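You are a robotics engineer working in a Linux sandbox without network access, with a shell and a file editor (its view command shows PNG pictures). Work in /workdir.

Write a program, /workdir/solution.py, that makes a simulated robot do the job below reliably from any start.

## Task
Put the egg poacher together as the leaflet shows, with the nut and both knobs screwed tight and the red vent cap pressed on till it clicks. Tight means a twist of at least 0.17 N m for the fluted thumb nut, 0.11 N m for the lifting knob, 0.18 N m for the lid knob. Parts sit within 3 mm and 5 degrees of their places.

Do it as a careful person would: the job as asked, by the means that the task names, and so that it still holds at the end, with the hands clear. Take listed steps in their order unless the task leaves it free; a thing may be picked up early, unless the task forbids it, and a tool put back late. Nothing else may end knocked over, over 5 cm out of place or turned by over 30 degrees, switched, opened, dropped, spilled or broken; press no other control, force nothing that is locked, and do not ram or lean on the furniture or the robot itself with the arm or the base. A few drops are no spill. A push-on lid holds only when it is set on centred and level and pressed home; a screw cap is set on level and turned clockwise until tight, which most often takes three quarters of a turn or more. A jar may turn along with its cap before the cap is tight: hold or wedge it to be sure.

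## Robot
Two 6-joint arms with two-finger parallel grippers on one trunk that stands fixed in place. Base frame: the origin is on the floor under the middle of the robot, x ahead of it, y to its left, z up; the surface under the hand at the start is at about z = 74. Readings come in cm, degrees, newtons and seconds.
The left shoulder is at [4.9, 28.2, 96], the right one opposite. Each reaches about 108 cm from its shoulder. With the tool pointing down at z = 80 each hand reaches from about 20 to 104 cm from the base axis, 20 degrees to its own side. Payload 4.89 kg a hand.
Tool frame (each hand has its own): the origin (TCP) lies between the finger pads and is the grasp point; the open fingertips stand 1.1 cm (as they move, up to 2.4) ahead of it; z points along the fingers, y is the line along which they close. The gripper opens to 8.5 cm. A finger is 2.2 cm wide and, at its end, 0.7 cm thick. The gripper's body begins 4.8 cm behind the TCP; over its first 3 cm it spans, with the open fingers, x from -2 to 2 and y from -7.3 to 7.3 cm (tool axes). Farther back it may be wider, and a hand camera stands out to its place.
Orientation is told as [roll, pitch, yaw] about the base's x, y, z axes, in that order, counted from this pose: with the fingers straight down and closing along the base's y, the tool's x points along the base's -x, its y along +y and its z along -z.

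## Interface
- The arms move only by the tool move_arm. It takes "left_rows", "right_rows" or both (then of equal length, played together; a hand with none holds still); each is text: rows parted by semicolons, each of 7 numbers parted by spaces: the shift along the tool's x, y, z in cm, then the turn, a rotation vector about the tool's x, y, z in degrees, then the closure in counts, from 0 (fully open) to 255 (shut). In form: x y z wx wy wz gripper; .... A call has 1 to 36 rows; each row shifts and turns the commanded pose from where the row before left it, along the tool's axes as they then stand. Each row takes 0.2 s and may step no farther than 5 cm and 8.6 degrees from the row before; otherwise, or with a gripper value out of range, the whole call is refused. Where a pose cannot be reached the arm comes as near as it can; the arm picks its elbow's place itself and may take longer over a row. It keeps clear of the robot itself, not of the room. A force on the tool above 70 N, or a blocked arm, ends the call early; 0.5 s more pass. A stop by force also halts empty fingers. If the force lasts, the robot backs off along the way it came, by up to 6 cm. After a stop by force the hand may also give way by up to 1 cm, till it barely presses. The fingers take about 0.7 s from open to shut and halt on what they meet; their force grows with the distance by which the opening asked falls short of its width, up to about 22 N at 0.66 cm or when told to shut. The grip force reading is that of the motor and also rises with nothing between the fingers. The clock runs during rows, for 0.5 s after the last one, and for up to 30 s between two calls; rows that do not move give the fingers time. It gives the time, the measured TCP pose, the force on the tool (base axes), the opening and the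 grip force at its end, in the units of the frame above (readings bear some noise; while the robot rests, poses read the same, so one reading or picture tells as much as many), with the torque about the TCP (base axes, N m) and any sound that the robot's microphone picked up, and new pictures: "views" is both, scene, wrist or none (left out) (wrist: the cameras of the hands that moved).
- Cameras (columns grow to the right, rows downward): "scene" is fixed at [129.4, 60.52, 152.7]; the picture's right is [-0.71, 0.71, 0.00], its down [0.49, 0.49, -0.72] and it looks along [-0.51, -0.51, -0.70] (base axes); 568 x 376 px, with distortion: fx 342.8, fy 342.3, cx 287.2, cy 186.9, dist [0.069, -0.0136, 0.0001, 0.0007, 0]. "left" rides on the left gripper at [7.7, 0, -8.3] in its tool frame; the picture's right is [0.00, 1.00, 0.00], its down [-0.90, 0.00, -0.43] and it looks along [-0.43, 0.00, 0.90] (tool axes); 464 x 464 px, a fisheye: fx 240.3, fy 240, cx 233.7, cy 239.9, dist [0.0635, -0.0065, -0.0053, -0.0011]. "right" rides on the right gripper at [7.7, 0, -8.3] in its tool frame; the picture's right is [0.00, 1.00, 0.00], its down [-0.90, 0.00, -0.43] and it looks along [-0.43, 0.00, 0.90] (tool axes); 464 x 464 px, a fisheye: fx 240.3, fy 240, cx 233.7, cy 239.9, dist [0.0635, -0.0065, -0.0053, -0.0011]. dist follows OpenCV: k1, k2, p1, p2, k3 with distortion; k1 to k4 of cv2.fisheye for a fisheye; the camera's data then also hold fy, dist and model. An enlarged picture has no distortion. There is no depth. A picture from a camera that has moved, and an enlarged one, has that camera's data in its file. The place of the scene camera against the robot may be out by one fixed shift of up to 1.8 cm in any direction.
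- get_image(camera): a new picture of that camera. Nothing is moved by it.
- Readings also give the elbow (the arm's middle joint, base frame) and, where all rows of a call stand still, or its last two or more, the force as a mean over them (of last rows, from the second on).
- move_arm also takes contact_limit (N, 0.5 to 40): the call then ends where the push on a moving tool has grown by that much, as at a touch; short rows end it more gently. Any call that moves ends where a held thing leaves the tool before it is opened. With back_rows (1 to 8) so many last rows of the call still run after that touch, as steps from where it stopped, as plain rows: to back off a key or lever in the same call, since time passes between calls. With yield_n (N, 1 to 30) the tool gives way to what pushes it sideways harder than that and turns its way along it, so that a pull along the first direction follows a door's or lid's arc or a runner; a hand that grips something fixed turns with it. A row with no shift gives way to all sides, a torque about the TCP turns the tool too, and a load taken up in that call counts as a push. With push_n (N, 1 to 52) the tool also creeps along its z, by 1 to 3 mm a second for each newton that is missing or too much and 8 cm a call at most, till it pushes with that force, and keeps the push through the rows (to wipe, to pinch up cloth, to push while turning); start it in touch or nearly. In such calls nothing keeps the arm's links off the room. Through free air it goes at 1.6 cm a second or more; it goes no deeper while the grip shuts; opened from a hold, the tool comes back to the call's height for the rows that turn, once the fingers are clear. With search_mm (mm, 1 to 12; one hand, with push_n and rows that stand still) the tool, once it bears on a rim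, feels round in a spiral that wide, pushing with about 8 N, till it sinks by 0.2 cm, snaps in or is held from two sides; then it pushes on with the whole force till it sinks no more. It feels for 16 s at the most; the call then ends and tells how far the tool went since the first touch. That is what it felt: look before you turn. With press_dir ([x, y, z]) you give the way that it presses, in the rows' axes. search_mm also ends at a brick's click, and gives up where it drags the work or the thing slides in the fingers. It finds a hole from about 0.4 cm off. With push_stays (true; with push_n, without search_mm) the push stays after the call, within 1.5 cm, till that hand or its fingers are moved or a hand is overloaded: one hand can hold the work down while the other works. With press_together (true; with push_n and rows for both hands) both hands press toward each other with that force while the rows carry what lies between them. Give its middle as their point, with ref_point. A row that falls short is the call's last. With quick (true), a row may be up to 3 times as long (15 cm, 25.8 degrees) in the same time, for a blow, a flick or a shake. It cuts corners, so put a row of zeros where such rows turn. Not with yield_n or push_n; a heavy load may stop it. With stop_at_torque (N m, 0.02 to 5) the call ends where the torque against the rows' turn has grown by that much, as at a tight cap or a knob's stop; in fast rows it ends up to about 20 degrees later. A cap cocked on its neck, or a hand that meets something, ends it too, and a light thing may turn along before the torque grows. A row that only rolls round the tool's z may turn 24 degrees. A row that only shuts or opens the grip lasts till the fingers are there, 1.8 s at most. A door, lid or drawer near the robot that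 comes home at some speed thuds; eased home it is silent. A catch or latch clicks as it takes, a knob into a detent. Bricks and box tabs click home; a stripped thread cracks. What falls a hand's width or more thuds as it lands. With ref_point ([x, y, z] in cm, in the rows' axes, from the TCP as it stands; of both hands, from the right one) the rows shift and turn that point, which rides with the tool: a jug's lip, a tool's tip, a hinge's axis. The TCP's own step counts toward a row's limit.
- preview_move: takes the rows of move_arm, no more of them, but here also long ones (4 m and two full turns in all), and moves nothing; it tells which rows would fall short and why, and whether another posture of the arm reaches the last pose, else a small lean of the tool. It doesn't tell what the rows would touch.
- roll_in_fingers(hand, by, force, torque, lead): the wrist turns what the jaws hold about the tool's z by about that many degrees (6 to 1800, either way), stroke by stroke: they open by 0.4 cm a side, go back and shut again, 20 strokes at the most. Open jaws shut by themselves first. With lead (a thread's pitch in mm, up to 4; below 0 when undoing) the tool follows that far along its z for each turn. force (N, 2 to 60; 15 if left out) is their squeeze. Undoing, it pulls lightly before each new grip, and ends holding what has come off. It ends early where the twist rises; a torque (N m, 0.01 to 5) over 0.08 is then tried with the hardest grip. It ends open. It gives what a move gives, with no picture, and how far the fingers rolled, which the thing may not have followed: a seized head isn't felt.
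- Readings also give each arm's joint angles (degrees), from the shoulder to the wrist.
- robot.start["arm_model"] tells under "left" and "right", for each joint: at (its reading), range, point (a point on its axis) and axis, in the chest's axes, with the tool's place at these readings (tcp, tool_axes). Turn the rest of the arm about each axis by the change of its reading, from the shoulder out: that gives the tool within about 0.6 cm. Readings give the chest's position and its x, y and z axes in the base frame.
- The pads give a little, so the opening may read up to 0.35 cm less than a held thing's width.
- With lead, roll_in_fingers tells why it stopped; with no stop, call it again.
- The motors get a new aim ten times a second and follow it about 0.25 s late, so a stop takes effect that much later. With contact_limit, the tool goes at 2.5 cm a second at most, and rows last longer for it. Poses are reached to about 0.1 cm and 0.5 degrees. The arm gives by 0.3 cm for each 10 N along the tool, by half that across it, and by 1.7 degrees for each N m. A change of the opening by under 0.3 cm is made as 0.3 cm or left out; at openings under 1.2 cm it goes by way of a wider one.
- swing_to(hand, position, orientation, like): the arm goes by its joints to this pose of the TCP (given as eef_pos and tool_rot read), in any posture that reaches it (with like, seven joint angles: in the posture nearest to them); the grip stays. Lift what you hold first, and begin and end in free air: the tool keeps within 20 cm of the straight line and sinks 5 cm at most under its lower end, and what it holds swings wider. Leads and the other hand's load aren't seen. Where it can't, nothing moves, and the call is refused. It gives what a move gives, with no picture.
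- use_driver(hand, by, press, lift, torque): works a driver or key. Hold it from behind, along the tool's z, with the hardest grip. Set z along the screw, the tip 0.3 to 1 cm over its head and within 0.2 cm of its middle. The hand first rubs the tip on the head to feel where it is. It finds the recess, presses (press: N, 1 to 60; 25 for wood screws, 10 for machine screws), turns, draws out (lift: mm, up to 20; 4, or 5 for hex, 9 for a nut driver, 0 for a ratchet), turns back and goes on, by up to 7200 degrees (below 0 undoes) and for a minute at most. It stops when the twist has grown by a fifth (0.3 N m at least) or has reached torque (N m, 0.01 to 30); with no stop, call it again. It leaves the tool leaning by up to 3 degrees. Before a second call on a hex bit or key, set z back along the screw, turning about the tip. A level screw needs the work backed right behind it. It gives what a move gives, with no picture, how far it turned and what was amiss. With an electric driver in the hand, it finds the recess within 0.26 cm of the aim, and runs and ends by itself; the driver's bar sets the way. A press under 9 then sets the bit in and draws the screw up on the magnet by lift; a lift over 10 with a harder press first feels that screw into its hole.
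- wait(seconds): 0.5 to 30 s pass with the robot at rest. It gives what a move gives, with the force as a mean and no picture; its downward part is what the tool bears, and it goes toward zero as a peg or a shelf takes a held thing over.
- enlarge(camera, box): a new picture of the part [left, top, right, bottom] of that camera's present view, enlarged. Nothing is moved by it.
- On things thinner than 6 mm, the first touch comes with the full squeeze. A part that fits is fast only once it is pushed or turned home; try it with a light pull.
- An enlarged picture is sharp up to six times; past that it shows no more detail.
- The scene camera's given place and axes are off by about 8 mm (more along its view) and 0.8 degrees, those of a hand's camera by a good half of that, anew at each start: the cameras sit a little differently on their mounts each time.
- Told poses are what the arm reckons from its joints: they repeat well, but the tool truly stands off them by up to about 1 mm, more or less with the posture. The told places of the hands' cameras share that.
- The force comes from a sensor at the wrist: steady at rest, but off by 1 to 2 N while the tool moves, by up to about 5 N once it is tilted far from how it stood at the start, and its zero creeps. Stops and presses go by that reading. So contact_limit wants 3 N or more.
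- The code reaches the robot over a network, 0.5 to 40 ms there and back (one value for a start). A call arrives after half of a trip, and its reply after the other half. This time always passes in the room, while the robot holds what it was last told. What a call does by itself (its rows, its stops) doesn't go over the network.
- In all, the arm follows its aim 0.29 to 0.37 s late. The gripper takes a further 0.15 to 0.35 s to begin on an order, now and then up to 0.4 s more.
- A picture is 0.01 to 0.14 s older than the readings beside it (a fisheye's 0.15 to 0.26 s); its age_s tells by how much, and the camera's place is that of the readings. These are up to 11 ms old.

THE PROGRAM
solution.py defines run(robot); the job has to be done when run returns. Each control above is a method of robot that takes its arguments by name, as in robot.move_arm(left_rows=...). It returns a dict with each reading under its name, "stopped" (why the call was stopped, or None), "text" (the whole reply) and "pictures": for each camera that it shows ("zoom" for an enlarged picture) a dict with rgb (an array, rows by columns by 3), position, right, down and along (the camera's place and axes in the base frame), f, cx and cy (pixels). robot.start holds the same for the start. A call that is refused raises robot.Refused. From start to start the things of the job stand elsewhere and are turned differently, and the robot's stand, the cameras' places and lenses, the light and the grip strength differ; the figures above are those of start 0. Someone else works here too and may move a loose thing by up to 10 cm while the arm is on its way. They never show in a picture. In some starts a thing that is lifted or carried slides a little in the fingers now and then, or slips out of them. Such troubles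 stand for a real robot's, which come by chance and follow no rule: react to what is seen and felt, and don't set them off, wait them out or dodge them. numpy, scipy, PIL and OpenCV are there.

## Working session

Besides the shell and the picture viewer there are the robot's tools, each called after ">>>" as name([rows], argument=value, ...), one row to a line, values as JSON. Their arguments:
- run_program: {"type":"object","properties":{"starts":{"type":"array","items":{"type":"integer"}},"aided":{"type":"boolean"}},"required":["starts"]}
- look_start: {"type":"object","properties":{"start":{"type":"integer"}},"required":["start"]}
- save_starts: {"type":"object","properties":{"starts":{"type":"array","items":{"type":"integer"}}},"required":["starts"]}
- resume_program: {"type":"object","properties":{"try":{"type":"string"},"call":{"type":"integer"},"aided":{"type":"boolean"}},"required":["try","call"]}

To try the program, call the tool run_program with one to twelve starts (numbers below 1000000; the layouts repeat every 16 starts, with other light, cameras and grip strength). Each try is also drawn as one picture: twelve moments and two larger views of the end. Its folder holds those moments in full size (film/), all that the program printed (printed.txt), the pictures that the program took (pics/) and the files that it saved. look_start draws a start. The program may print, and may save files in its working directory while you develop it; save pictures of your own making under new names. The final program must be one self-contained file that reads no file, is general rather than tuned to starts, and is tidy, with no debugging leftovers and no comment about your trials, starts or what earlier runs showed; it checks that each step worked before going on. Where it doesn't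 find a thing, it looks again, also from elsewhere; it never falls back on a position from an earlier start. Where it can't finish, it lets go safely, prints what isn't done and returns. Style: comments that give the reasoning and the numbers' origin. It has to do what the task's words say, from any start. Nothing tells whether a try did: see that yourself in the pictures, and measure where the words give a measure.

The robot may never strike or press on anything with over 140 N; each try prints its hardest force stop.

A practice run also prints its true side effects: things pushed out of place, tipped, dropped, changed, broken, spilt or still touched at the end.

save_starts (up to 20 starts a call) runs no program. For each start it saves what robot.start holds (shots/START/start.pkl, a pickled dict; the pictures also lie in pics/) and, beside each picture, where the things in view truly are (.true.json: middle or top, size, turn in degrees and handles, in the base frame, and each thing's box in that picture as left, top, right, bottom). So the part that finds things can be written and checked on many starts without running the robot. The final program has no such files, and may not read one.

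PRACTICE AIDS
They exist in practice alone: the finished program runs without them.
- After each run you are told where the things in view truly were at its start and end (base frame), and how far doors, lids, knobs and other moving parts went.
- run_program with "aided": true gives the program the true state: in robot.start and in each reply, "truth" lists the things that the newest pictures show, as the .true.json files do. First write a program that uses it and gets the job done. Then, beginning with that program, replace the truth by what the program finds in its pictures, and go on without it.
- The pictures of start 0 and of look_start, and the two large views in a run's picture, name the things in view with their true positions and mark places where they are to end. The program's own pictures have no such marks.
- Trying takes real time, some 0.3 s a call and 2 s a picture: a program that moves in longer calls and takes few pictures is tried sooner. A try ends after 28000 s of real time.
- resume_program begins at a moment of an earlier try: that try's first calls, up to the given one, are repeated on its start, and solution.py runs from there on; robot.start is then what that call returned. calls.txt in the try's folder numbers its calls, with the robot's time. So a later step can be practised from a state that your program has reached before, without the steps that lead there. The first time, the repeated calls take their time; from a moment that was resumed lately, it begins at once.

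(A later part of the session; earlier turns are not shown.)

>>> run_program(starts=[116,117,118,119,120,121,122,123,124,125,126,127])

```text
start 116: the program ran to its end; ended at 1142 s after 609 calls; force stops 2, the hardest at 76 N; side effects: po knob is still touched; po lid does not stay where it was left; picture: runs/064_start116/film.png
truly, at the start (base frame, cm): poacher pan middle [69.0, 7.8, 77.5], turned 90.0 degrees; pan handle middle [80.1, 32.7, 74.8], turned 71.0 degrees; three-armed trivet middle [44.6, 50.2, 76.9], turned 155.0 degrees; cup plate middle [42.7, -29.6, 74.9], turned -124.0 degrees; poaching cup middle [58.8, 26.3, 76.4], turned 134.0 degrees; poaching cup middle [69.1, 25.6, 76.4], turned 92.0 degrees; poaching cup middle [60.8, 41.1, 76.4], turned -98.0 degrees; poaching cup middle [74.4, 49.0, 76.4], turned 25.0 degrees; poacher lid middle [72.5, -19.5, 77.4], turned -30.0 degrees; finger guard middle [62.7, -10.5, 74.6], turned 63.0 degrees; fluted thumb nut middle [88.2, 9.7, 75.2], turned 10.0 degrees; lifting knob middle [66.6, 54.1, 75.2], turned 76.0 degrees; lid knob middle [69.6, -37.5, 75.5], turned -137.0 degrees; vent cap middle [88.5, 0.3, 74.8], turned -129.0 degrees; leaflet middle [40.8, 7.3, 87.3], turned 90.0 degrees
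truly, at the end (base frame, cm): poacher pan middle [70.3, 8.6, 77.5], turned 93.0 degrees; pan handle middle [69.4, 24.6, 79.4], turned 93.0 degrees; three-armed trivet middle [68.6, 5.6, 77.4], turned 93.0 degrees; cup plate middle [70.6, 5.7, 78.6], turned -87.0 degrees; poaching cup middle [74.0, 9.5, 77.8], turned 48.0 degrees; poaching cup middle [67.0, 2.0, 77.8], turned -134.0 degrees; poaching cup middle [66.6, 9.2, 77.8], turned 137.0 degrees; poaching cup middle [74.3, 2.2, 77.8], turned -41.0 degrees; poacher lid middle [50.5, -26.8, 93.3], turned 141.0 degrees; finger guard middle [49.0, -28.1, 93.9], turned -170.0 degrees; fluted thumb nut middle [69.7, 19.3, 81.4], turned 10.0 degrees; lifting knob middle [70.6, 5.7, 80.8], turned 65.0 degrees; lid knob middle [47.2, -29.7, 94.7], turned -74.0 degrees; vent cap middle [88.5, 0.3, 74.8], turned -129.0 degrees; leaflet middle [40.8, 7.3, 87.3], turned 90.0 degrees
Trying again, since the cup has slid in the fingers.
Trying again, since the lid is not where it was.
Trying again, since something lies on the spot.
Trying again, since something lies on the spot.
Trying again, since something lies on the spot.
Trying again, since something lies on the spot.
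Trying again, since something lies on the spot.
Trying again, since something lies on the spot.
Trying again, since something lies on the spot.
Trying again, since something lies on the spot.
Trying again, since something lies on the spot.
Trying again, since something lies on the spot.
Trying again, since something lies on the spot.
Trying again, since something lies on the spot.
Trying again, since something lies on the spot.
Stopped, since the lid knob could not be fitted. Not done: lid knob, vent cap

start 117: the program ran to its end; ended at 625 s after 347 calls; force stops 0; side effects: po lifter is still touched; picture: runs/064_start117/film.png
truly, at the start (base frame, cm): poacher pan middle [79.0, 2.8, 77.5], turned 90.0 degrees; pan handle middle [90.4, 13.4, 74.8], turned 95.0 degrees; three-armed trivet middle [52.8, 40.3, 76.9], turned 168.0 degrees; cup plate middle [52.8, -33.7, 74.9], turned 90.0 degrees; poaching cup middle [66.4, 18.2, 76.4], turned 168.0 degrees; poaching cup middle [81.8, 21.8, 76.4], turned 8.0 degrees; poaching cup middle [79.6, 49.9, 76.4], turned -145.0 degrees; poaching cup middle [100.4, 29.3, 76.4], turned 51.0 degrees; poacher lid middle [86.5, -25.7, 77.4], turned -30.0 degrees; finger guard middle [64.4, -15.2, 74.6], turned 85.0 degrees; fluted thumb nut middle [101.1, 44.1, 75.2], turned -48.0 degrees; lifting knob middle [84.1, 33.9, 75.2], turned -161.0 degrees; lid knob middle [78.0, -47.1, 75.5], turned 80.0 degrees; vent cap middle [64.7, 4.2, 74.8], turned -38.0 degrees; leaflet middle [49.1, 4.0, 87.3], turned 90.0 degrees
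truly, at the end (base frame, cm): poacher pan middle [66.1, -4.4, 77.5], turned 74.0 degrees; pan handle middle [70.4, 11.1, 79.4], turned 75.0 degrees; three-armed trivet middle [66.9, -7.9, 87.0], turned -116.0 degrees; cup plate middle [65.1, -7.1, 88.2], turned -122.0 degrees; poaching cup middle [66.4, 18.2, 76.4], turned 168.0 degrees; poaching cup middle [73.7, 38.0, 76.4], turned 7.0 degrees; poaching cup middle [79.6, 49.9, 76.4], turned -145.0 degrees; poaching cup middle [100.4, 29.3, 76.4], turned 51.0 degrees; poacher lid middle [86.5, -25.7, 77.4], turned -30.0 degrees; finger guard middle [61.6, -18.8, 74.6], turned 143.0 degrees; fluted thumb nut middle [69.1, 6.0, 81.4], turned -114.0 degrees; lifting knob middle [65.0, -7.0, 91.0], turned -169.0 degrees; lid knob middle [78.0, -47.1, 75.5], turned 80.0 degrees; vent cap middle [64.7, 4.2, 74.8], turned -38.0 degrees; leaflet middle [47.0, 4.3, 87.3], turned 86.0 degrees
Trying again, since the plate is not where it was.
Trying again, since something lies on the spot.
Trying again, since no way was found to move the lifting knob.
Trying again, since no way was found to move the lifting knob.
Trying again, since no way was found to move the lifting knob.
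Trying again, since no way was found to move the lifting knob.
Trying again, since no way was found to move the lifting knob.
Trying again, since no way was found to move the lifting knob.
Trying again, since no way was found to move the lifting knob.
Trying again, since no way was found to move the lifting knob.
Trying again, since no way was found to move the lifting knob.
Trying again, since no way was found to move the lifting knob.
Trying again, since no way was found to move the lifting knob.
Trying again, since no way was found to move the lifting knob.
Stopped, since the lifting knob could not be fitted. Not done: lifting knob, cup, cup, cup, cup, lid, finger guard, lid knob, vent cap

start 118: the program ran to its end; ended at 8716 s after 2978 calls; force stops 5, the hardest at 76 N; side effects: none; picture: runs/064_start118/film.png
truly, at the start (base frame, cm): poacher pan middle [76.2, -7.1, 77.5], turned 94.0 degrees; pan handle middle [78.9, 17.1, 74.8], turned -77.0 degrees; three-armed trivet middle [60.2, 42.8, 76.9], turned -159.0 degrees; cup plate middle [55.1, -43.0, 74.9], turned 122.0 degrees; poaching cup middle [62.0, 4.0, 76.4], turned 160.0 degrees; poaching cup middle [93.0, 23.8, 76.4], turned 44.0 degrees; poaching cup middle [64.2, 18.7, 76.4], turned -134.0 degrees; poaching cup middle [90.4, 45.8, 76.4], turned 178.0 degrees; poacher lid middle [84.6, -33.2, 77.4], turned 1.0 degrees; finger guard middle [60.6, -13.1, 74.6], turned 92.0 degrees; fluted thumb nut middle [55.5, 22.1, 75.2], turned -32.0 degrees; lifting knob middle [84.6, 37.9, 75.2], turned -179.0 degrees; lid knob middle [78.6, -49.9, 75.5], turned 25.0 degrees; vent cap middle [98.9, -6.4, 74.8], turned -90.0 degrees; leaflet middle [46.0, -5.9, 87.3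], turned 90.0 degrees
truly, at the end (base frame, cm): poacher pan middle [76.4, -7.2, 77.5], turned 94.0 degrees; pan handle middle [75.2, 8.8, 79.4], turned 94.0 degrees; cup plate middle [76.6, -10.2, 78.6], turned -176.0 degrees; poaching cup middle [80.1, -6.2, 77.8], turned 49.0 degrees; poaching cup middle [80.6, -13.7, 77.8], turned -40.0 degrees; poaching cup middle [73.2, -14.2, 77.8], turned -132.0 degrees; poaching cup middle [72.6, -6.7, 77.8], turned 139.0 degrees; poacher lid middle [94.1, -65.5, 77.4], turned -94.0 degrees; finger guard middle [94.1, -65.6, 79.5], turned -38.0 degrees; fluted thumb nut middle [75.6, 3.5, 81.4], turned -108.0 degrees; lifting knob middle [76.6, -10.1, 80.8], turned 172.0 degrees; lid knob middle [94.1, -65.5, 82.1], turned 49.0 degrees; vent cap middle [92.7, -10.8, 74.8], turned -80.0 degrees; churn paddle middle [60.0, 79.0, 75.5], turned 115.0 degrees
Trying again, since the trivet has slid in the fingers.
Trying again, since the plate has slid in the fingers.
Trying again, since the cup has slid in the fingers.
Trying again, since the cup has slipped out of the fingers.
Trying again, since the cup has slipped out of the fingers.
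Trying again, since the lid is not where it was.
Trying again, since the right arm was stopped: stopped in row 16 (right hand): the force on the tool passed its limit at 74 N (the readings are from after the stop); the commanded pose is now the measured one.
Trying again, since the right arm was stopped: stopped in row 6 (right hand): the force on the tool passed its limit at 74 N (the readings are from after the stop); the commanded pose is now the measured one.
Trying again, since the right arm was stopped: stopped in row 6 (right hand): the force on the tool passed its limit at 74 N (the readings are from after the stop); the commanded pose is now the measured one.
Trying again, since something lies on the spot.
Trying again, since the right arm was stopped: stopped in row 4 (right hand): the force on the tool passed its limit at 75 N (the readings are from after the stop); the commanded pose is now the measured one.
Trying again, since the lid knob has slipped out of the fingers.
Trying again, since the lid knob is not where it was.
Trying again, since the lid knob is not where it was.
Trying again, since the lid knob was not found again.
Trying again, since the lid knob was not found again.
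Trying again, since the lid knob is not where it was.
Trying again, since the lid knob was not found again.
Trying again, since the lid knob is not where it was.
Stopped, since the lid knob could not be fitted. Not done: lid knob, vent cap

start 119: the program ran to its end; ended at 1633 s after 809 calls; force stops 0; side effects: none; picture: runs/064_start119/film.png
truly, at the start (base frame, cm): poacher pan middle [84.0, 12.8, 77.5], turned 90.0 degrees; pan handle middle [76.4, 35.7, 74.8], turned -166.0 degrees; three-armed trivet middle [62.5, 53.5, 76.9], turned -92.0 degrees; cup plate middle [64.0, -23.4, 74.9], turned -42.0 degrees; poaching cup middle [71.2, 24.4, 76.4], turned 152.0 degrees; poaching cup middle [99.7, 17.1, 76.4], turned 155.0 degrees; poaching cup middle [84.0, 48.7, 76.4], turned 113.0 degrees; poaching cup middle [109.4, 29.8, 76.4], turned 145.0 degrees; poacher lid middle [94.3, -17.3, 77.4], turned -165.0 degrees; finger guard middle [69.1, 4.0, 74.6], turned 15.0 degrees; fluted thumb nut middle [84.0, 58.8, 75.2], turned 10.0 degrees; lifting knob middle [107.4, 47.9, 75.2], turned 41.0 degrees; lid knob middle [94.9, -34.4, 75.5], turned 152.0 degrees; vent cap middle [81.1, 27.9, 74.8], turned -109.0 degrees; leaflet middle [54.1, 14.0, 87.3], turned 90.0 degrees
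truly, at the end (base frame, cm): poacher pan middle [84.0, 12.8, 77.5], turned 90.0 degrees; pan handle middle [83.9, 28.9, 79.4], turned 90.0 degrees; three-armed trivet middle [85.0, 8.3, 77.4], turned -150.0 degrees; cup plate middle [83.9, 10.0, 78.6], turned 0.0 degrees; poaching cup middle [80.2, 13.8, 77.8], turned 136.0 degrees; poaching cup middle [80.4, 6.4, 77.8], turned -135.0 degrees; poaching cup middle [87.7, 13.7, 77.8], turned 45.0 degrees; poaching cup middle [87.6, 6.3, 77.8], turned -45.0 degrees; poacher lid middle [84.1, 10.0, 83.7], turned 90.0 degrees; finger guard middle [84.1, 10.0, 85.8], turned 27.0 degrees; fluted thumb nut middle [83.9, 23.6, 81.4], turned -27.0 degrees; lifting knob middle [84.0, 10.1, 80.8], turned 3.0 degrees; lid knob middle [84.1, 10.0, 87.9], turned 158.0 degrees; vent cap middle [90.1, 10.0, 84.2], turned -124.0 degrees
Trying again, since the handle has slid in the fingers.
The egg poacher is put together.

start 120: the program ran to its end; ended at 5622 s after 1884 calls; force stops 0; side effects: none; picture: runs/064_start120/film.png
truly, at the start (base frame, cm): poacher pan middle [56.3, 18.0, 77.5], turned 87.0 degrees; pan handle middle [62.9, 57.8, 74.8], turned -4.0 degrees; three-armed trivet middle [39.4, 55.8, 76.9], turned -156.0 degrees; cup plate middle [40.4, -17.1, 74.9], turned -113.0 degrees; poaching cup middle [65.3, 36.8, 76.4], turned 77.0 degrees; poaching cup middle [63.9, 48.0, 76.4], turned 130.0 degrees; poaching cup middle [87.5, 22.9, 76.4], turned 175.0 degrees; poaching cup middle [72.3, 68.9, 76.4], turned 103.0 degrees; poacher lid middle [73.2, -8.7, 77.4], turned -165.0 degrees; finger guard middle [49.4, -1.1, 74.6], turned 88.0 degrees; fluted thumb nut middle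 [77.4, 41.0, 75.2], turned -164.0 degrees; lifting knob middle [49.4, 36.3, 75.2], turned -72.0 degrees; lid knob middle [61.5, -25.2, 75.5], turned 74.0 degrees; vent cap middle [74.6, 12.3, 74.8], turned 149.0 degrees; leaflet middle [30.9, 20.8, 87.3], turned 90.0 degrees
truly, at the end (base frame, cm): poacher pan middle [59.9, 21.6, 77.5], turned 86.0 degrees; pan handle middle [61.1, 37.7, 79.4], turned 86.0 degrees; cup plate middle [59.6, 18.7, 78.6], turned -95.0 degrees; poaching cup middle [63.0, 14.8, 77.8], turned -50.0 degrees; poaching cup middle [63.5, 22.0, 77.8], turned 39.0 degrees; poaching cup middle [56.2, 22.7, 77.8], turned 130.0 degrees; poaching cup middle [55.6, 15.4, 77.8], turned -140.0 degrees; poacher lid middle [78.8, 0.0, 77.4], turned -95.0 degrees; finger guard middle [78.7, -0.1, 79.5], turned 12.0 degrees; fluted thumb nut middle [60.7, 32.4, 81.4], turned 178.0 degrees; lifting knob middle [59.6, 18.7, 80.8], turned -47.0 degrees; lid knob middle [78.8, 0.0, 82.0], turned -7.0 degrees; vent cap middle [76.2, 11.6, 74.8], turned 137.0 degrees
Trying again, since the trivet has slid in the fingers.
Trying again, since the trivet has slid in the fingers.
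Trying again, since the cup has slipped out of the fingers.
Trying again, since the lid is not where it was.
Trying again, since something lies on the spot.
Trying again, since the lid knob has slipped out of the fingers.
Trying again, since the lid knob was not found again.
Trying again, since the lid knob was not found again.
Trying again, since the lid knob was not found again.
Trying again, since the handle was not gripped.
Trying again, since the handle was not gripped.
Trying again, since the handle was not gripped.
Trying again, since the handle was not gripped.
Trying again, since the handle was not gripped.
Trying again, since the handle was not gripped.
Trying again, since the handle was not gripped.
Trying again, since the handle was not gripped.
Stopped, since the lid knob could not be fitted. Not done: lid knob, vent cap

start 121: the program ran to its end; ended at 1859 s after 879 calls; force stops 0; side effects: none; picture: runs/064_start121/film.png
truly, at the start (base frame, cm): poacher pan middle [84.0, 12.8, 77.5], turned 90.0 degrees; pan handle middle [102.1, 22.1, 74.8], turned 60.0 degrees; three-armed trivet middle [58.1, 54.6, 76.9], turned -28.0 degrees; cup plate middle [57.0, -20.8, 74.9], turned -90.0 degrees; poaching cup middle [70.3, 26.2, 76.4], turned 165.0 degrees; poaching cup middle [85.4, 31.1, 76.4], turned -93.0 degrees; poaching cup middle [98.2, 43.9, 76.4], turned 61.0 degrees; poaching cup middle [76.1, 63.3, 76.4], turned 126.0 degrees; poacher lid middle [86.8, -15.7, 77.4], turned -25.0 degrees; finger guard middle [68.8, 3.6, 74.6], turned -117.0 degrees; fluted thumb nut middle [80.3, 41.1, 75.2], turned -125.0 degrees; lifting knob middle [97.7, 55.9, 75.2], turned 124.0 degrees; lid knob middle [77.7, -36.7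, 75.5], turned -59.0 degrees; vent cap middle [101.1, 7.0, 74.8], turned -66.0 degrees; leaflet middle [54.1, 14.0, 87.3], turned 90.0 degrees
truly, at the end (base frame, cm): poacher pan middle [84.1, 12.8, 77.5], turned 90.0 degrees; pan handle middle [84.2, 28.9, 79.4], turned 89.0 degrees; three-armed trivet middle [84.9, 11.8, 77.4], turned -30.0 degrees; cup plate middle [83.9, 10.0, 78.6], turned -91.0 degrees; poaching cup middle [80.4, 13.7, 77.8], turned 133.0 degrees; poaching cup middle [80.3, 6.5, 77.8], turned -137.0 degrees; poaching cup middle [87.7, 6.3, 77.8], turned -47.0 degrees; poaching cup middle [87.7, 13.6, 77.8], turned 44.0 degrees; poacher lid middle [84.2, 10.0, 83.7], turned 89.0 degrees; finger guard middle [84.2, 10.0, 85.8], turned -118.0 degrees; fluted thumb nut middle [84.1, 23.6, 81.4], turned -117.0 degrees; lifting knob middle [83.9, 10.1, 80.8], turned 138.0 degrees; lid knob middle [84.2, 10.0, 87.9], turned -33.0 degrees; vent cap middle [90.2, 9.9, 84.2], turned -38.0 degrees
Trying again, since the handle has slipped out of the fingers.
Trying again, since no way was found to move the vent cap.
Trying again, since no way was found to move the vent cap.
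Trying again, since the cup has slipped out of the fingers.
The egg poacher is put together.

start 122: the program ran to its end; ended at 1714 s after 815 calls; force stops 0; side effects: none; picture: runs/064_start122/film.png
truly, at the start (base frame, cm): poacher pan middle [75.4, 2.2, 77.5], turned 86.0 degrees; pan handle middle [82.3, 28.0, 74.8], turned 88.0 degrees; three-armed trivet middle [55.5, 49.5, 76.9], turned 25.0 degrees; cup plate middle [57.8, -33.0, 74.9], turned 88.0 degrees; poaching cup middle [61.5, 11.4, 76.4], turned 165.0 degrees; poaching cup middle [101.4, 21.4, 76.4], turned 67.0 degrees; poaching cup middle [47.0, 33.3, 76.4], turned -28.0 degrees; poaching cup middle [62.8, 31.5, 76.4], turned 92.0 degrees; poacher lid middle [88.4, -25.2, 77.4], turned 167.0 degrees; finger guard middle [95.6, 0.1, 74.6], turned -89.0 degrees; fluted thumb nut middle [74.3, 32.6, 75.2], turned 108.0 degrees; lifting knob middle [91.5, 18.6, 75.2], turned 132.0 degrees; lid knob middle [70.8, -34.2, 75.5], turned 93.0 degrees; vent cap middle [74.8, 23.3, 74.8], turned -15.0 degrees; leaflet middle [44.1, 4.0, 87.3], turned 90.0 degrees
truly, at the end (base frame, cm): poacher pan middle [75.5, 2.2, 77.5], turned 86.0 degrees; pan handle middle [76.7, 18.2, 79.4], turned 85.0 degrees; cup plate middle [75.1, -0.6, 78.6], turned 85.0 degrees; poaching cup middle [71.8, 3.3, 77.8], turned 129.0 degrees; poaching cup middle [71.2, -4.0, 77.8], turned -140.0 degrees; poaching cup middle [78.6, -4.5, 77.8], turned -49.0 degrees; poaching cup middle [79.1, 2.7, 77.8], turned 40.0 degrees; poacher lid middle [75.3, -0.6, 83.7], turned 85.0 degrees; finger guard middle [75.3, -0.5, 85.8], turned -117.0 degrees; fluted thumb nut middle [76.2, 12.9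, 81.4], turned 137.0 degrees; lifting knob middle [75.1, -0.6, 80.8], turned -180.0 degrees; lid knob middle [75.3, -0.6, 87.9], turned 118.0 degrees; vent cap middle [81.2, -1.1, 84.2], turned -51.0 degrees
Trying again, since the handle is not where it was.
Trying again, since the trivet has slipped out of the fingers.
Trying again, since the trivet has slid in the fingers.
Trying again, since the plate has slipped out of the fingers.
Trying again, since the cup has slipped out of the fingers.
The egg poacher is put together.

start 123: the program ran to its end; ended at 1258 s after 647 calls; force stops 0; side effects: none; picture: runs/064_start123/film.png
truly, at the start (base frame, cm): poacher pan middle [78.6, -6.8, 77.5], turned -5.0 degrees; pan handle middle [79.4, 20.7, 74.8], turned 9.0 degrees; three-armed trivet middle [47.8, 28.3, 76.9], turned 89.0 degrees; cup plate middle [47.6, -39.6, 74.9], turned -14.0 degrees; poaching cup middle [58.1, 2.0, 76.4], turned 171.0 degrees; poaching cup middle [60.1, 13.2, 76.4], turned -179.0 degrees; poaching cup middle [87.1, 12.4, 76.4], turned 173.0 degrees; poaching cup middle [62.3, 41.9, 76.4], turned -96.0 degrees; poacher lid middle [79.5, -34.5, 77.4], turned -18.0 degrees; finger guard middle [60.7, -23.3, 74.6], turned 72.0 degrees; fluted thumb nut middle [71.5, 8.4, 75.2], turned -37.0 degrees; lifting knob middle [66.4, 32.6, 75.2], turned -143.0 degrees; lid knob middle [73.6, -52.8, 75.5], turned -146.0 degrees; vent cap middle [60.1, -15.4, 74.8], turned -73.0 degrees; leaflet middle [40.6, -5.3, 87.3], turned 91.0 degrees
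truly, at the end (base frame, cm): poacher pan middle [78.6, -6.8, 77.5], turned -4.0 degrees; pan handle middle [94.6, -8.1, 79.4], turned -5.0 degrees; three-armed trivet middle [74.0, -7.4, 77.4], turned 115.0 degrees; cup plate middle [75.9, -6.6, 78.6], turned -5.0 degrees; poaching cup middle [79.8, -3.3, 77.8], turned 41.0 degrees; poaching cup middle [79.2, -10.5, 77.8], turned -50.0 degrees; poaching cup middle [72.5, -2.7, 77.8], turned 131.0 degrees; poaching cup middle [71.9, -9.9, 77.8], turned -140.0 degrees; poacher lid middle [75.8, -6.7, 83.7], turned -5.0 degrees; finger guard middle [75.9, -6.7, 85.8], turned 93.0 degrees; fluted thumb nut middle [89.3, -7.6, 81.4], turned -101.0 degrees; lifting knob middle [75.8, -6.6, 80.8], turned -120.0 degrees; lid knob middle [75.8, -6.7, 87.9], turned -110.0 degrees; vent cap middle [75.3, -12.7, 84.2], turned -138.0 degrees; churn paddle middle [55.0, 79.0, 75.5], turned 115.0 degrees
Trying again, since the plate is not where it was.
The egg poacher is put together.

start 124: the program ran to its end; ended at 1154 s after 606 calls; force stops 0; side effects: none; picture: runs/064_start124/film.png
truly, at the start (base frame, cm): poacher pan middle [74.0, -2.2, 77.5], turned 90.0 degrees; pan handle middle [89.4, 17.2, 74.8], turned -167.0 degrees; three-armed trivet middle [53.1, 47.3, 76.9], turned -12.0 degrees; cup plate middle [55.9, -47.6, 74.9], turned 61.0 degrees; poaching cup middle [60.7, 9.5, 76.4], turned 150.0 degrees; poaching cup middle [51.9, 29.4, 76.4], turned 105.0 degrees; poaching cup middle [69.3, 33.3, 76.4], turned 171.0 degrees; poaching cup middle [79.0, 47.5, 76.4], turned 42.0 degrees; poacher lid middle [92.3, -28.6, 77.4], turned -173.0 degrees; finger guard middle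 [70.0, -24.5, 74.6], turned 109.0 degrees; fluted thumb nut middle [71.3, 15.6, 75.2], turned 142.0 degrees; lifting knob middle [89.2, 26.3, 75.2], turned -25.0 degrees; lid knob middle [83.7, -46.2, 75.5], turned -49.0 degrees; vent cap middle [94.8, -9.3, 74.8], turned 104.0 degrees; leaflet middle [44.1, -1.0, 87.3], turned 90.0 degrees
truly, at the end (base frame, cm): poacher pan middle [74.0, -2.1, 77.5], turned 89.0 degrees; pan handle middle [74.1, 14.0, 79.4], turned 90.0 degrees; three-armed trivet middle [75.0, -3.2, 77.4], turned -31.0 degrees; cup plate middle [74.0, -4.9, 78.6], turned 90.0 degrees; poaching cup middle [70.4, -1.2, 77.8], turned 134.0 degrees; poaching cup middle [77.8, -1.2, 77.8], turned 44.0 degrees; poaching cup middle [70.3, -8.6, 77.8], turned -135.0 degrees; poaching cup middle [77.6, -8.5, 77.8], turned -45.0 degrees; poacher lid middle [74.0, -4.9, 83.7], turned 88.0 degrees; finger guard middle [73.9, -4.8, 85.8], turned 125.0 degrees; fluted thumb nut middle [74.1, 8.7, 81.4], turned -176.0 degrees; lifting knob middle [74.0, -4.9, 80.8], turned 0.0 degrees; lid knob middle [74.0, -4.9, 87.9], turned -10.0 degrees; vent cap middle [80.0, -5.1, 84.2], turned 72.0 degrees
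The egg poacher is put together.

start 125: the program ran to its end; ended at 1839 s after 852 calls; force stops 4, the hardest at 76 N; side effects: none; picture: runs/064_start125/film.png
truly, at the start (base frame, cm): poacher pan middle [65.0, -1.3, 77.5], turned 86.0 degrees; pan handle middle [95.8, 19.2, 74.8], turned 3.0 degrees; three-armed trivet middle [54.9, 39.7, 76.9], turned 90.0 degrees; cup plate middle [44.0, -38.7, 74.9], turned 83.0 degrees; poaching cup middle [81.9, 7.2, 76.4], turned -112.0 degrees; poaching cup middle [63.3, 20.7, 76.4], turned -8.0 degrees; poaching cup middle [75.3, 20.1, 76.4], turned -150.0 degrees; poaching cup middle [64.0, 53.6, 76.4], turned 15.0 degrees; poacher lid middle [72.5, -29.5, 77.4], turned -30.0 degrees; finger guard middle [58.9, -23.8, 74.6], turned 72.0 degrees; fluted thumb nut middle [81.0, 34.5, 75.2], turned -113.0 degrees; lifting knob middle [73.9, 31.8, 75.2], turned -169.0 degrees; lid knob middle [70.4, -51.1, 75.5], turned -177.0 degrees; vent cap middle [53.9, 16.3, 74.8], turned 44.0 degrees; leaflet middle [40.6, -1.3, 87.3], turned 92.0 degrees
truly, at the end (base frame, cm): poacher pan middle [65.1, -1.4, 77.5], turned 84.0 degrees; pan handle middle [66.5, 14.6, 79.4], turned 85.0 degrees; cup plate middle [64.8, -4.1, 78.6], turned 88.0 degrees; poaching cup middle [61.1, -7.6, 77.8], turned -137.0 degrees; poaching cup middle [68.3, -7.9, 77.8], turned -48.0 degrees; poaching cup middle [61.1, -0.3, 77.8], turned 133.0 degrees; poaching cup middle [68.5, -0.6, 77.8], turned 44.0 degrees; poacher lid middle [48.9, -42.9, 77.4], turned -152.0 degrees; finger guard middle [49.0, -42.9, 79.5], turned -103.0 degrees; fluted thumb nut middle [66.1, 9.3, 81.4], turned -139.0 degrees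; lifting knob middle [64.8, -4.1, 80.8], turned -122.0 degrees; lid knob middle [48.9, -42.9, 82.0], turned 78.0 degrees; vent cap middle [53.9, 16.3, 74.8], turned 44.0 degrees
Trying again, since the lid is not where it was.
Trying again, since the right arm was stopped: stopped in row 15 (right hand): the force on the tool passed its limit at 70 N (the readings are from after the stop); the commanded pose is now the measured one.
Trying again, since the right arm was stopped: stopped in row 5 (right hand): the held thing left the tool; the commanded pose is now the measured one.
Trying again, since the right arm was stopped: stopped in row 6 (right hand): the force on the tool passed its limit at 72 N (the readings are from after the stop); the commanded pose is now the measured one.
Trying again, since something lies on the spot.
Trying again, since the right arm was stopped: stopped in row 2 (right hand): the force on the tool passed its limit at 72 N (the readings are from after the stop); the commanded pose is now the measured one.
Trying again, since something lies on the spot.
Trying again, since something lies on the spot.
Trying again, since something lies on the spot.
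Trying again, since something lies on the spot.
Trying again, since something lies on the spot.
Trying again, since something lies on the spot.
Trying again, since the lid knob has slipped out of the fingers.
Trying again, since the lid knob was not found again.
Stopped, since the lid knob could not be fitted. Not done: lid knob, vent cap

start 126: the program ran to its end; ended at 1137 s after 605 calls; force stops 0; side effects: none; picture: runs/064_start126/film.png
truly, at the start (base frame, cm): poacher pan middle [67.2, -4.6, 77.5], turned 91.0 degrees; pan handle middle [85.8, 1.5, 74.8], turned -77.0 degrees; three-armed trivet middle [37.7, 32.0, 76.9], turned 4.0 degrees; cup plate middle [43.9, -44.5, 74.9], turned -146.0 degrees; poaching cup middle [52.0, 6.1, 76.4], turned 169.0 degrees; poaching cup middle [52.3, 32.9, 76.4], turned -105.0 degrees; poaching cup middle [73.3, 17.3, 76.4], turned -88.0 degrees; poaching cup middle [81.1, 45.8, 76.4], turned -70.0 degrees; poacher lid middle [76.5, -38.7, 77.4], turned -168.0 degrees; finger guard middle [50.0, -6.5, 74.6], turned -161.0 degrees; fluted thumb nut middle [60.0, 40.8, 75.2], turned 67.0 degrees; lifting knob middle [61.1, 23.5, 75.2], turned 26.0 degrees; lid knob middle [65.3, -57.6, 75.5], turned -107.0 degrees; vent cap middle [56.0, 16.0, 74.8], turned -112.0 degrees; leaflet middle [34.3, -3.3, 87.3], turned 90.0 degrees
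truly, at the end (base frame, cm): poacher pan middle [67.2, -4.6, 77.5], turned 91.0 degrees; pan handle middle [67.0, 11.5, 79.4], turned 90.0 degrees; three-armed trivet middle [68.2, -5.6, 77.4], turned -29.0 degrees; cup plate middle [67.3, -7.4, 78.6], turned -89.0 degrees; poaching cup middle [63.6, -3.8, 77.8], turned 136.0 degrees; poaching cup middle [63.8, -11.0, 77.8], turned -133.0 degrees; poaching cup middle [71.0, -10.8, 77.8], turned -43.0 degrees; poaching cup middle [70.8, -3.7, 77.8], turned 47.0 degrees; poacher lid middle [67.3, -7.3, 83.7], turned 92.0 degrees; finger guard middle [67.2, -7.3, 85.8], turned -160.0 degrees; fluted thumb nut middle [67.0, 6.2, 81.4], turned 37.0 degrees; lifting knob middle [67.3, -7.4, 80.8], turned 50.0 degrees; lid knob middle [67.3, -7.3, 87.9], turned -67.0 degrees; vent cap middle [73.2, -7.1, 84.2], turned -112.0 degrees; churn paddle middle [50.0, 79.0, 75.5], turned 115.0 degrees
The egg poacher is put together.

start 127: the program ran to its end; ended at 1354 s after 709 calls; force stops 0; side effects: none; picture: runs/064_start127/film.png
truly, at the start (base frame, cm): poacher pan middle [79.0, -2.2, 77.5], turned 90.0 degrees; pan handle middle [97.0, -4.9, 74.8], turned -102.0 degrees; three-armed trivet middle [53.1, 40.7, 76.9], turned -118.0 degrees; cup plate middle [53.3, -35.4, 74.9], turned 2.0 degrees; poaching cup middle [66.9, 7.6, 76.4], turned 164.0 degrees; poaching cup middle [101.5, 14.1, 76.4], turned 81.0 degrees; poaching cup middle [78.8, 29.5, 76.4], turned 118.0 degrees; poaching cup middle [97.5, 26.0, 76.4], turned 115.0 degrees; poacher lid middle [92.7, -29.8, 77.4], turned -170.0 degrees; finger guard middle [71.7, -27.0, 74.6], turned 128.0 degrees; fluted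 thumb nut middle [99.5, 42.8, 75.2], turned 20.0 degrees; lifting knob middle [72.6, 37.5, 75.2], turned -145.0 degrees; lid knob middle [69.9, -42.3, 75.5], turned -144.0 degrees; vent cap middle [82.8, 21.7, 74.8], turned -8.0 degrees; leaflet middle [50.7, -1.4, 87.3], turned 90.0 degrees
truly, at the end (base frame, cm): poacher pan middle [79.0, -2.2, 77.5], turned 90.0 degrees; pan handle middle [79.0, 13.9, 79.4], turned 89.0 degrees; three-armed trivet middle [79.9, -6.8, 77.4], turned -150.0 degrees; cup plate middle [79.0, -5.0, 78.6], turned -1.0 degrees; poaching cup middle [82.6, -1.5, 77.8], turned 45.0 degrees; poaching cup middle [75.3, -1.3, 77.8], turned 134.0 degrees; poaching cup middle [75.3, -8.7, 77.8], turned -136.0 degrees; poaching cup middle [82.8, -8.8, 77.8], turned -46.0 degrees; poacher lid middle [78.9, -5.0, 83.7], turned 91.0 degrees; finger guard middle [79.0, -5.0, 85.8], turned 145.0 degrees; fluted thumb nut middle [79.0, 8.6, 81.4], turned 5.0 degrees; lifting knob middle [78.9, -5.0, 80.8], turned -117.0 degrees; lid knob middle [78.9, -5.0, 87.9], turned -101.0 degrees; vent cap middle [84.9, -4.9, 84.2], turned 172.0 degrees
The egg poacher is put together.
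```

```bash
cd /workdir; for s in 116 117 118 119 120 121 122 123 124 125 126 127; do echo "== $s"; grep -B4 "^STARTED" runs/064_start$s/log.txt | grep -v "^--" | awk '/^STARTED/{print l2" || "l1" => "$0} /^  #/{l2=l1; match($0,/p\[[^]]*\]/); p=substr($0,RSTART,RLENGTH); match($0,/F\[[^]]*\]/); l1=p" "substr($0,RSTART,RLENGTH)}' | cut -c1-170; done
```

```text
== 116
p[69.07 18.61 83.97] F[0.4 -0.3 -5.8] || p[69.06 18.61 83.97] F[0.0 -0.2 -3.3] => STARTED True (7s)
p[69.11 5.14 83.36] F[-1.3 -1.6 -3.8] || p[69.05 5.09 83.26] F[-1.7 -0.4 2.0] => STARTED True (11s)
p[69.0 4.95 90.04] F[6.9 1.7 0.6] || p[68.96 4.94 90.09] F[4.7 0.5 -2.4] => STARTED False (19s)
== 117
p[78.87 13.54 84.1] F[-0.7 0.5 -6.2] || p[78.87 13.54 84.1] F[-0.2 0.5 -1.4] => STARTED True (8s)
p[78.82 -0.18 83.3] F[3.9 -1.2 1.8] || p[78.8 -0.1 83.36] F[3.5 -0.3 -2.4] => STARTED False (13s)
== 118
p[75.36 3.68 83.87] F[0.2 -0.6 -6.7] || p[75.36 3.68 83.87] F[-0.2 -0.4 -4.2] => STARTED True (8s)
p[76.57 -9.92 83.37] F[0.3 0.0 -4.3] || p[76.56 -9.93 83.32] F[0.2 0.4 0.9] => STARTED True (11s)
p[76.36 -9.99 90.03] F[3.5 1.4 2.0] || p[76.33 -10.02 90.08] F[2.3 2.0 -2.7] => STARTED False (28s)
== 119
p[84.0 23.58 83.88] F[-0.4 0.2 -6.0] || p[84.06 23.59 83.87] F[-0.5 0.3 -1.0] => STARTED True (9s)
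p[84.17 9.99 83.48] F[-0.2 0.3 -4.7] || p[84.16 9.98 83.39] F[-0.9 0.6 1.1] => STARTED True (12s)
p[84.01 10.05 90.19] F[-0.1 -0.5 -3.4] || p[84.03 10.05 90.14] F[-0.4 -0.3 1.6] => STARTED True (21s)
== 120
p[57.02 28.71 84.02] F[-0.3 2.6 -5.2] || p[57.02 28.71 84.02] F[-1.0 0.8 -0.6] => STARTED True (8s)
p[56.03 15.13 83.53] F[-0.7 -0.1 -4.1] || p[56.06 15.15 83.43] F[-0.7 1.3 2.3] => STARTED True (12s)
p[56.02 15.03 90.17] F[2.0 3.3 1.6] || p[55.96 14.99 90.27] F[-0.1 2.5 -2.6] => STARTED False (23s)
== 121
p[84.04 23.69 84.01] F[1.4 -0.5 -5.3] || p[84.04 23.7 84.0] F[1.0 -1.9 -1.1] => STARTED True (9s)
p[83.95 9.96 83.51] F[-0.2 0.2 -3.4] || p[83.88 10.0 83.43] F[-0.7 0.6 1.9] => STARTED True (10s)
p[84.16 9.97 90.19] F[-2.0 2.6 -2.8] || p[84.2 10.01 90.16] F[-4.3 3.6 1.8] => STARTED True (33s)
== 122
p[76.06 12.96 83.92] F[-0.7 0.4 -5.1] || p[76.06 12.96 83.92] F[-1.2 0.7 -0.2] => STARTED True (9s)
p[75.17 -0.53 83.43] F[-0.2 0.7 -3.5] || p[75.17 -0.54 83.31] F[-0.8 1.2 1.4] => STARTED True (12s)
p[75.18 -0.59 90.16] F[0.4 0.6 -4.3] || p[75.22 -0.66 90.07] F[-2.1 -2.3 0.4] => STARTED True (29s)
== 123
p[89.38 -7.55 84.01] F[1.7 -0.8 -5.3] || p[89.37 -7.57 84.01] F[-0.3 -1.0 -1.2] => STARTED True (8s)
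p[75.57 -6.51 83.45] F[-0.1 -0.6 -2.9] || p[75.59 -6.52 83.37] F[-0.5 -0.4 3.0] => STARTED True (12s)
p[75.83 -6.67 90.18] F[-0.3 0.5 -3.8] || p[75.82 -6.65 90.11] F[-0.1 0.1 0.0] => STARTED True (18s)
== 124
p[74.05 8.71 83.91] F[0.5 -0.2 -5.5] || p[74.05 8.71 83.91] F[0.3 -0.7 -3.4] => STARTED True (10s)
p[74.12 -4.99 83.31] F[-1.4 2.0 -3.6] || p[74.13 -4.99 83.31] F[-3.6 4.2 0.5] => STARTED True (12s)
p[73.82 -4.91 90.26] F[0.7 -1.3 -5.2] || p[73.82 -4.87 90.1] F[1.6 -2.4 2.2] => STARTED True (25s)
== 125
p[65.6 9.5 83.92] F[-0.9 -0.1 -5.6] || p[65.6 9.5 83.91] F[-1.4 0.3 -0.5] => STARTED True (9s)
p[64.78 -4.18 83.46] F[-0.3 0.3 -3.4] || p[64.81 -4.19 83.38] F[-0.6 0.7 1.0] => STARTED True (13s)
p[64.82 -4.23 90.21] F[3.6 3.9 -0.5] || p[64.72 -4.28 90.3] F[1.6 2.1 -3.2] => STARTED False (21s)
== 126
p[66.99 6.22 84.02] F[0.2 2.5 -4.6] || p[66.99 6.22 84.02] F[0.2 0.4 -2.8] => STARTED True (8s)
p[67.35 -7.44 83.66] F[0.6 0.2 -3.2] || p[67.35 -7.42 83.58] F[0.5 0.5 0.7] => STARTED True (10s)
p[67.15 -7.29 90.37] F[-0.1 -0.3 -2.9] || p[67.18 -7.3 90.29] F[0.4 -1.1 0.7] => STARTED True (26s)
== 127
p[78.99 8.59 83.83] F[-0.9 0.4 -5.1] || p[78.99 8.59 83.82] F[-1.3 0.5 -0.2] => STARTED True (9s)
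p[78.9 -4.92 83.37] F[-0.1 -0.6 -3.1] || p[78.89 -4.94 83.3] F[-0.3 -0.1 2.0] => STARTED True (11s)
p[78.79 -5.04 90.2] F[-1.1 -0.4 -3.9] || p[78.81 -5.03 90.15] F[-1.3 -0.5 2.0] => STARTED True (19s)
```

```bash
cd /workdir; for s in 116 117 125; do echo "== $s"; grep -m1 -B9 -A8 "^STARTED False" runs/064_start$s/log.txt | cut -c1-210; done
```

```text
== 116
    ev (68.88 5.06 80.25 y0.2 t0.0) 792 0.90
  #535 t1022.7 enlarge {'camera': 'right', 'box': [174, 188, 293, 307]}  
STUD [-0.03  0.  ] (1s)
  #536 t1024.8 move_arm6 {'contact_limit': 6.0} r p[68.95 5.08 90.79] r[0.1 0.1 30.3] F[0.1 -0.7 -0.4] T[0.09 0.0 0.01] op3.96 
  #537 t1025.8 move_arm2  r p[68.95 5.08 90.82] r[0.1 0.1 30.3] F[-0.1 -0.2 -0.5] T[0.02 -0.02 0.02] op3.96 
  #538 t1028.7 move_arm20 {'contact_limit': 4.0} r p[68.92 5.08 90.08] r[0.0 0.1 30.3] F[0.3 0.0 0.5] T[-0.04 -0.01 0.01] op3.96 stopped in row 12 (right hand): the force on the tool changed by as much as was a
LOWERED lid knob left 0.59 push 1.0 (9s)
  #539 t1033.6 move_arm21 {'stop_at_torque': 0.12} r p[69.0 4.95 90.04] r[0.1 0.4 -130.2] F[6.9 1.7 0.6] T[0.07 -0.16 0.04] op3.96 
  #540 t1035.2 move_arm5  r p[68.96 4.94 90.09] r[0.2 0.2 -130.2] F[4.7 0.5 -2.4] T[-0.02 -0.15 0.04] op3.96 
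STARTED False (19s)
  #541 t1037.3 move_arm7  r p[68.94 5.01 93.49] r[-0.2 0.0 -130.0] F[0.1 0.1 -4.4] T[-0.02 0.01 0.0] op3.96 
  #542 t1044.6 move_arm33  r p[68.89 5.0 93.47] r[0.0 0.2 30.3] F[0.0 -0.1 -4.6] T[0.0 0.0 0.0] op3.96 
  #543 t1044.6 enlarge {'camera': 'right', 'box': [152, 219, 318, 385]}  
slid 0.09 hold vs grip [-0.03 -0.04 -0.01 -0.10 -0.63 -0.00] (1s)
  #544 t1044.6 enlarge {'camera': 'right', 'box': [115, 87, 352, 324]}  
see insert lid (69.51 5.43 80.25 y0.4 t0.0) moved [0.63 0.37 0.00 0.00 0.00 0.26] share 0.48
    ev (69.51 5.43 80.25 y0.4 t0.0) 106 0.56
  #545 t1044.6 enlarge {'camera': 'right', 'box': [176, 201, 292, 317]}  
== 117
    ev (78.87 0.05 77.60 y89.2 t0.0) 1055 0.94
  #333 t591.5 enlarge {'camera': 'left', 'box': [180, 196, 292, 308]}  
STUD [-0.03 -0.04] (1s)
  #334 t593.5 move_arm6 {'contact_limit': 6.0} l p[78.8 -0.12 83.76] r[-0.3 0.3 -16.0] F[0.1 -0.1 -0.3] T[0.02 0.0 0.0] op2.56 
  #335 t594.5 move_arm2  l p[78.82 -0.12 83.77] r[-0.3 0.3 -16.0] F[0.5 0.1 -0.3] T[0.0 0.06 0.0] op2.56 
  #336 t596.6 move_arm18 {'contact_limit': 4.0} l p[78.82 -0.12 83.37] r[-0.1 0.3 -16.0] F[-0.3 0.2 0.3] T[0.01 -0.08 -0.01] op2.56 stopped in row 8 (left hand): the force on the tool changed by as much as was 
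LOWERED lifting knob left 0.73 push 0.6 (7s)
  #337 t602.5 move_arm22 {'stop_at_torque': 0.12} l p[78.82 -0.18 83.3] r[0.0 0.4 175.9] F[3.9 -1.2 1.8] T[-0.07 0.07 0.01] op2.56 
  #338 t604.1 move_arm5  l p[78.8 -0.1 83.36] r[0.0 0.4 175.9] F[3.5 -0.3 -2.4] T[-0.06 -0.04 0.03] op2.56 
STARTED False (13s)
  #339 t606.1 move_arm7  l p[78.82 -0.13 86.73] r[0.0 0.3 176.1] F[0.3 0.3 -4.6] T[-0.05 0.05 0.0] op2.56 
  #340 t613.8 move_arm35  l p[78.91 0.05 86.81] r[-0.3 0.2 -16.0] F[0.4 0.3 -4.3] T[-0.04 0.05 0.01] op2.56 
  #341 t613.8 enlarge {'camera': 'left', 'box': [156, 217, 312, 373]}  
slid 0.03 hold vs grip [0.01 -0.14 0.03 0.20 0.13 -0.09] (1s)
  #342 t613.8 enlarge {'camera': 'left', 'box': [116, 98, 357, 339]}  
see insert plate (78.38 0.44 77.60 y87.7 t0.0) moved [0.38 0.50 0.00 0.00 0.00 -1.52] share 0.15
    ev (78.38 0.44 77.60 y87.7 t0.0) -700 0.18
TROUBLE in insert : the plate is not where it was
== 125
    ev (64.69 -4.33 80.29 y-2.5 t0.0) 721 0.88
  #592 t1061.8 enlarge {'camera': 'right', 'box': [182, 185, 293, 296]}  
STUD [-0.03 -0.01] (1s)
  #593 t1063.9 move_arm6 {'contact_limit': 6.0} r p[64.5 -4.39 90.93] r[0.2 -0.2 27.7] F[-0.7 -0.1 -1.7] T[0.03 -0.11 0.01] op3.97 
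  #594 t1065.0 move_arm2  r p[64.49 -4.39 90.94] r[0.2 -0.2 27.7] F[-0.5 0.1 -2.2] T[-0.01 -0.08 0.01] op3.97 
  #595 t1067.5 move_arm19 {'contact_limit': 4.0} r p[64.52 -4.38 90.29] r[0.2 -0.2 27.7] F[-0.9 0.3 -1.4] T[-0.03 -0.14 0.0] op3.97 stopped in row 10 (right hand): the force on the tool changed by as much as wa
LOWERED lid knob left 0.70 push 0.8 (6s)
  #596 t1074.2 move_arm22 {'stop_at_torque': 0.12} r p[64.82 -4.23 90.21] r[0.3 -0.2 -140.6] F[3.6 3.9 -0.5] T[0.08 -0.11 0.05] op3.97 
  #597 t1075.8 move_arm5  r p[64.72 -4.28 90.3] r[0.5 -0.3 -140.7] F[1.6 2.1 -3.2] T[0.14 -0.26 -0.01] op3.97 
STARTED False (21s)
  #598 t1077.9 move_arm7  r p[64.62 -4.3 93.68] r[0.5 -0.5 -140.4] F[-1.2 0.0 -5.9] T[-0.01 -0.17 0.01] op3.97 
  #599 t1085.6 move_arm35  r p[64.67 -4.28 93.67] r[-0.2 0.0 27.6] F[-1.2 0.4 -5.7] T[-0.06 -0.18 0.01] op3.97 
  #600 t1085.6 enlarge {'camera': 'right', 'box': [165, 212, 318, 365]}  
slid 0.09 hold vs grip [0.12 -0.01 -0.02 -0.10 -0.36 -0.10] (1s)
  #601 t1085.6 enlarge {'camera': 'right', 'box': [124, 87, 350, 313]}  
see insert lid (65.53 -4.00 80.29 y-2.6 t0.0) moved [0.82 0.36 0.00 0.00 0.00 -0.03] share 0.38
    ev (65.53 -4.00 80.29 y-2.6 t0.0) -131 0.42
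  #602 t1085.6 enlarge {'camera': 'right', 'box': [183, 195, 292, 304]}  
```

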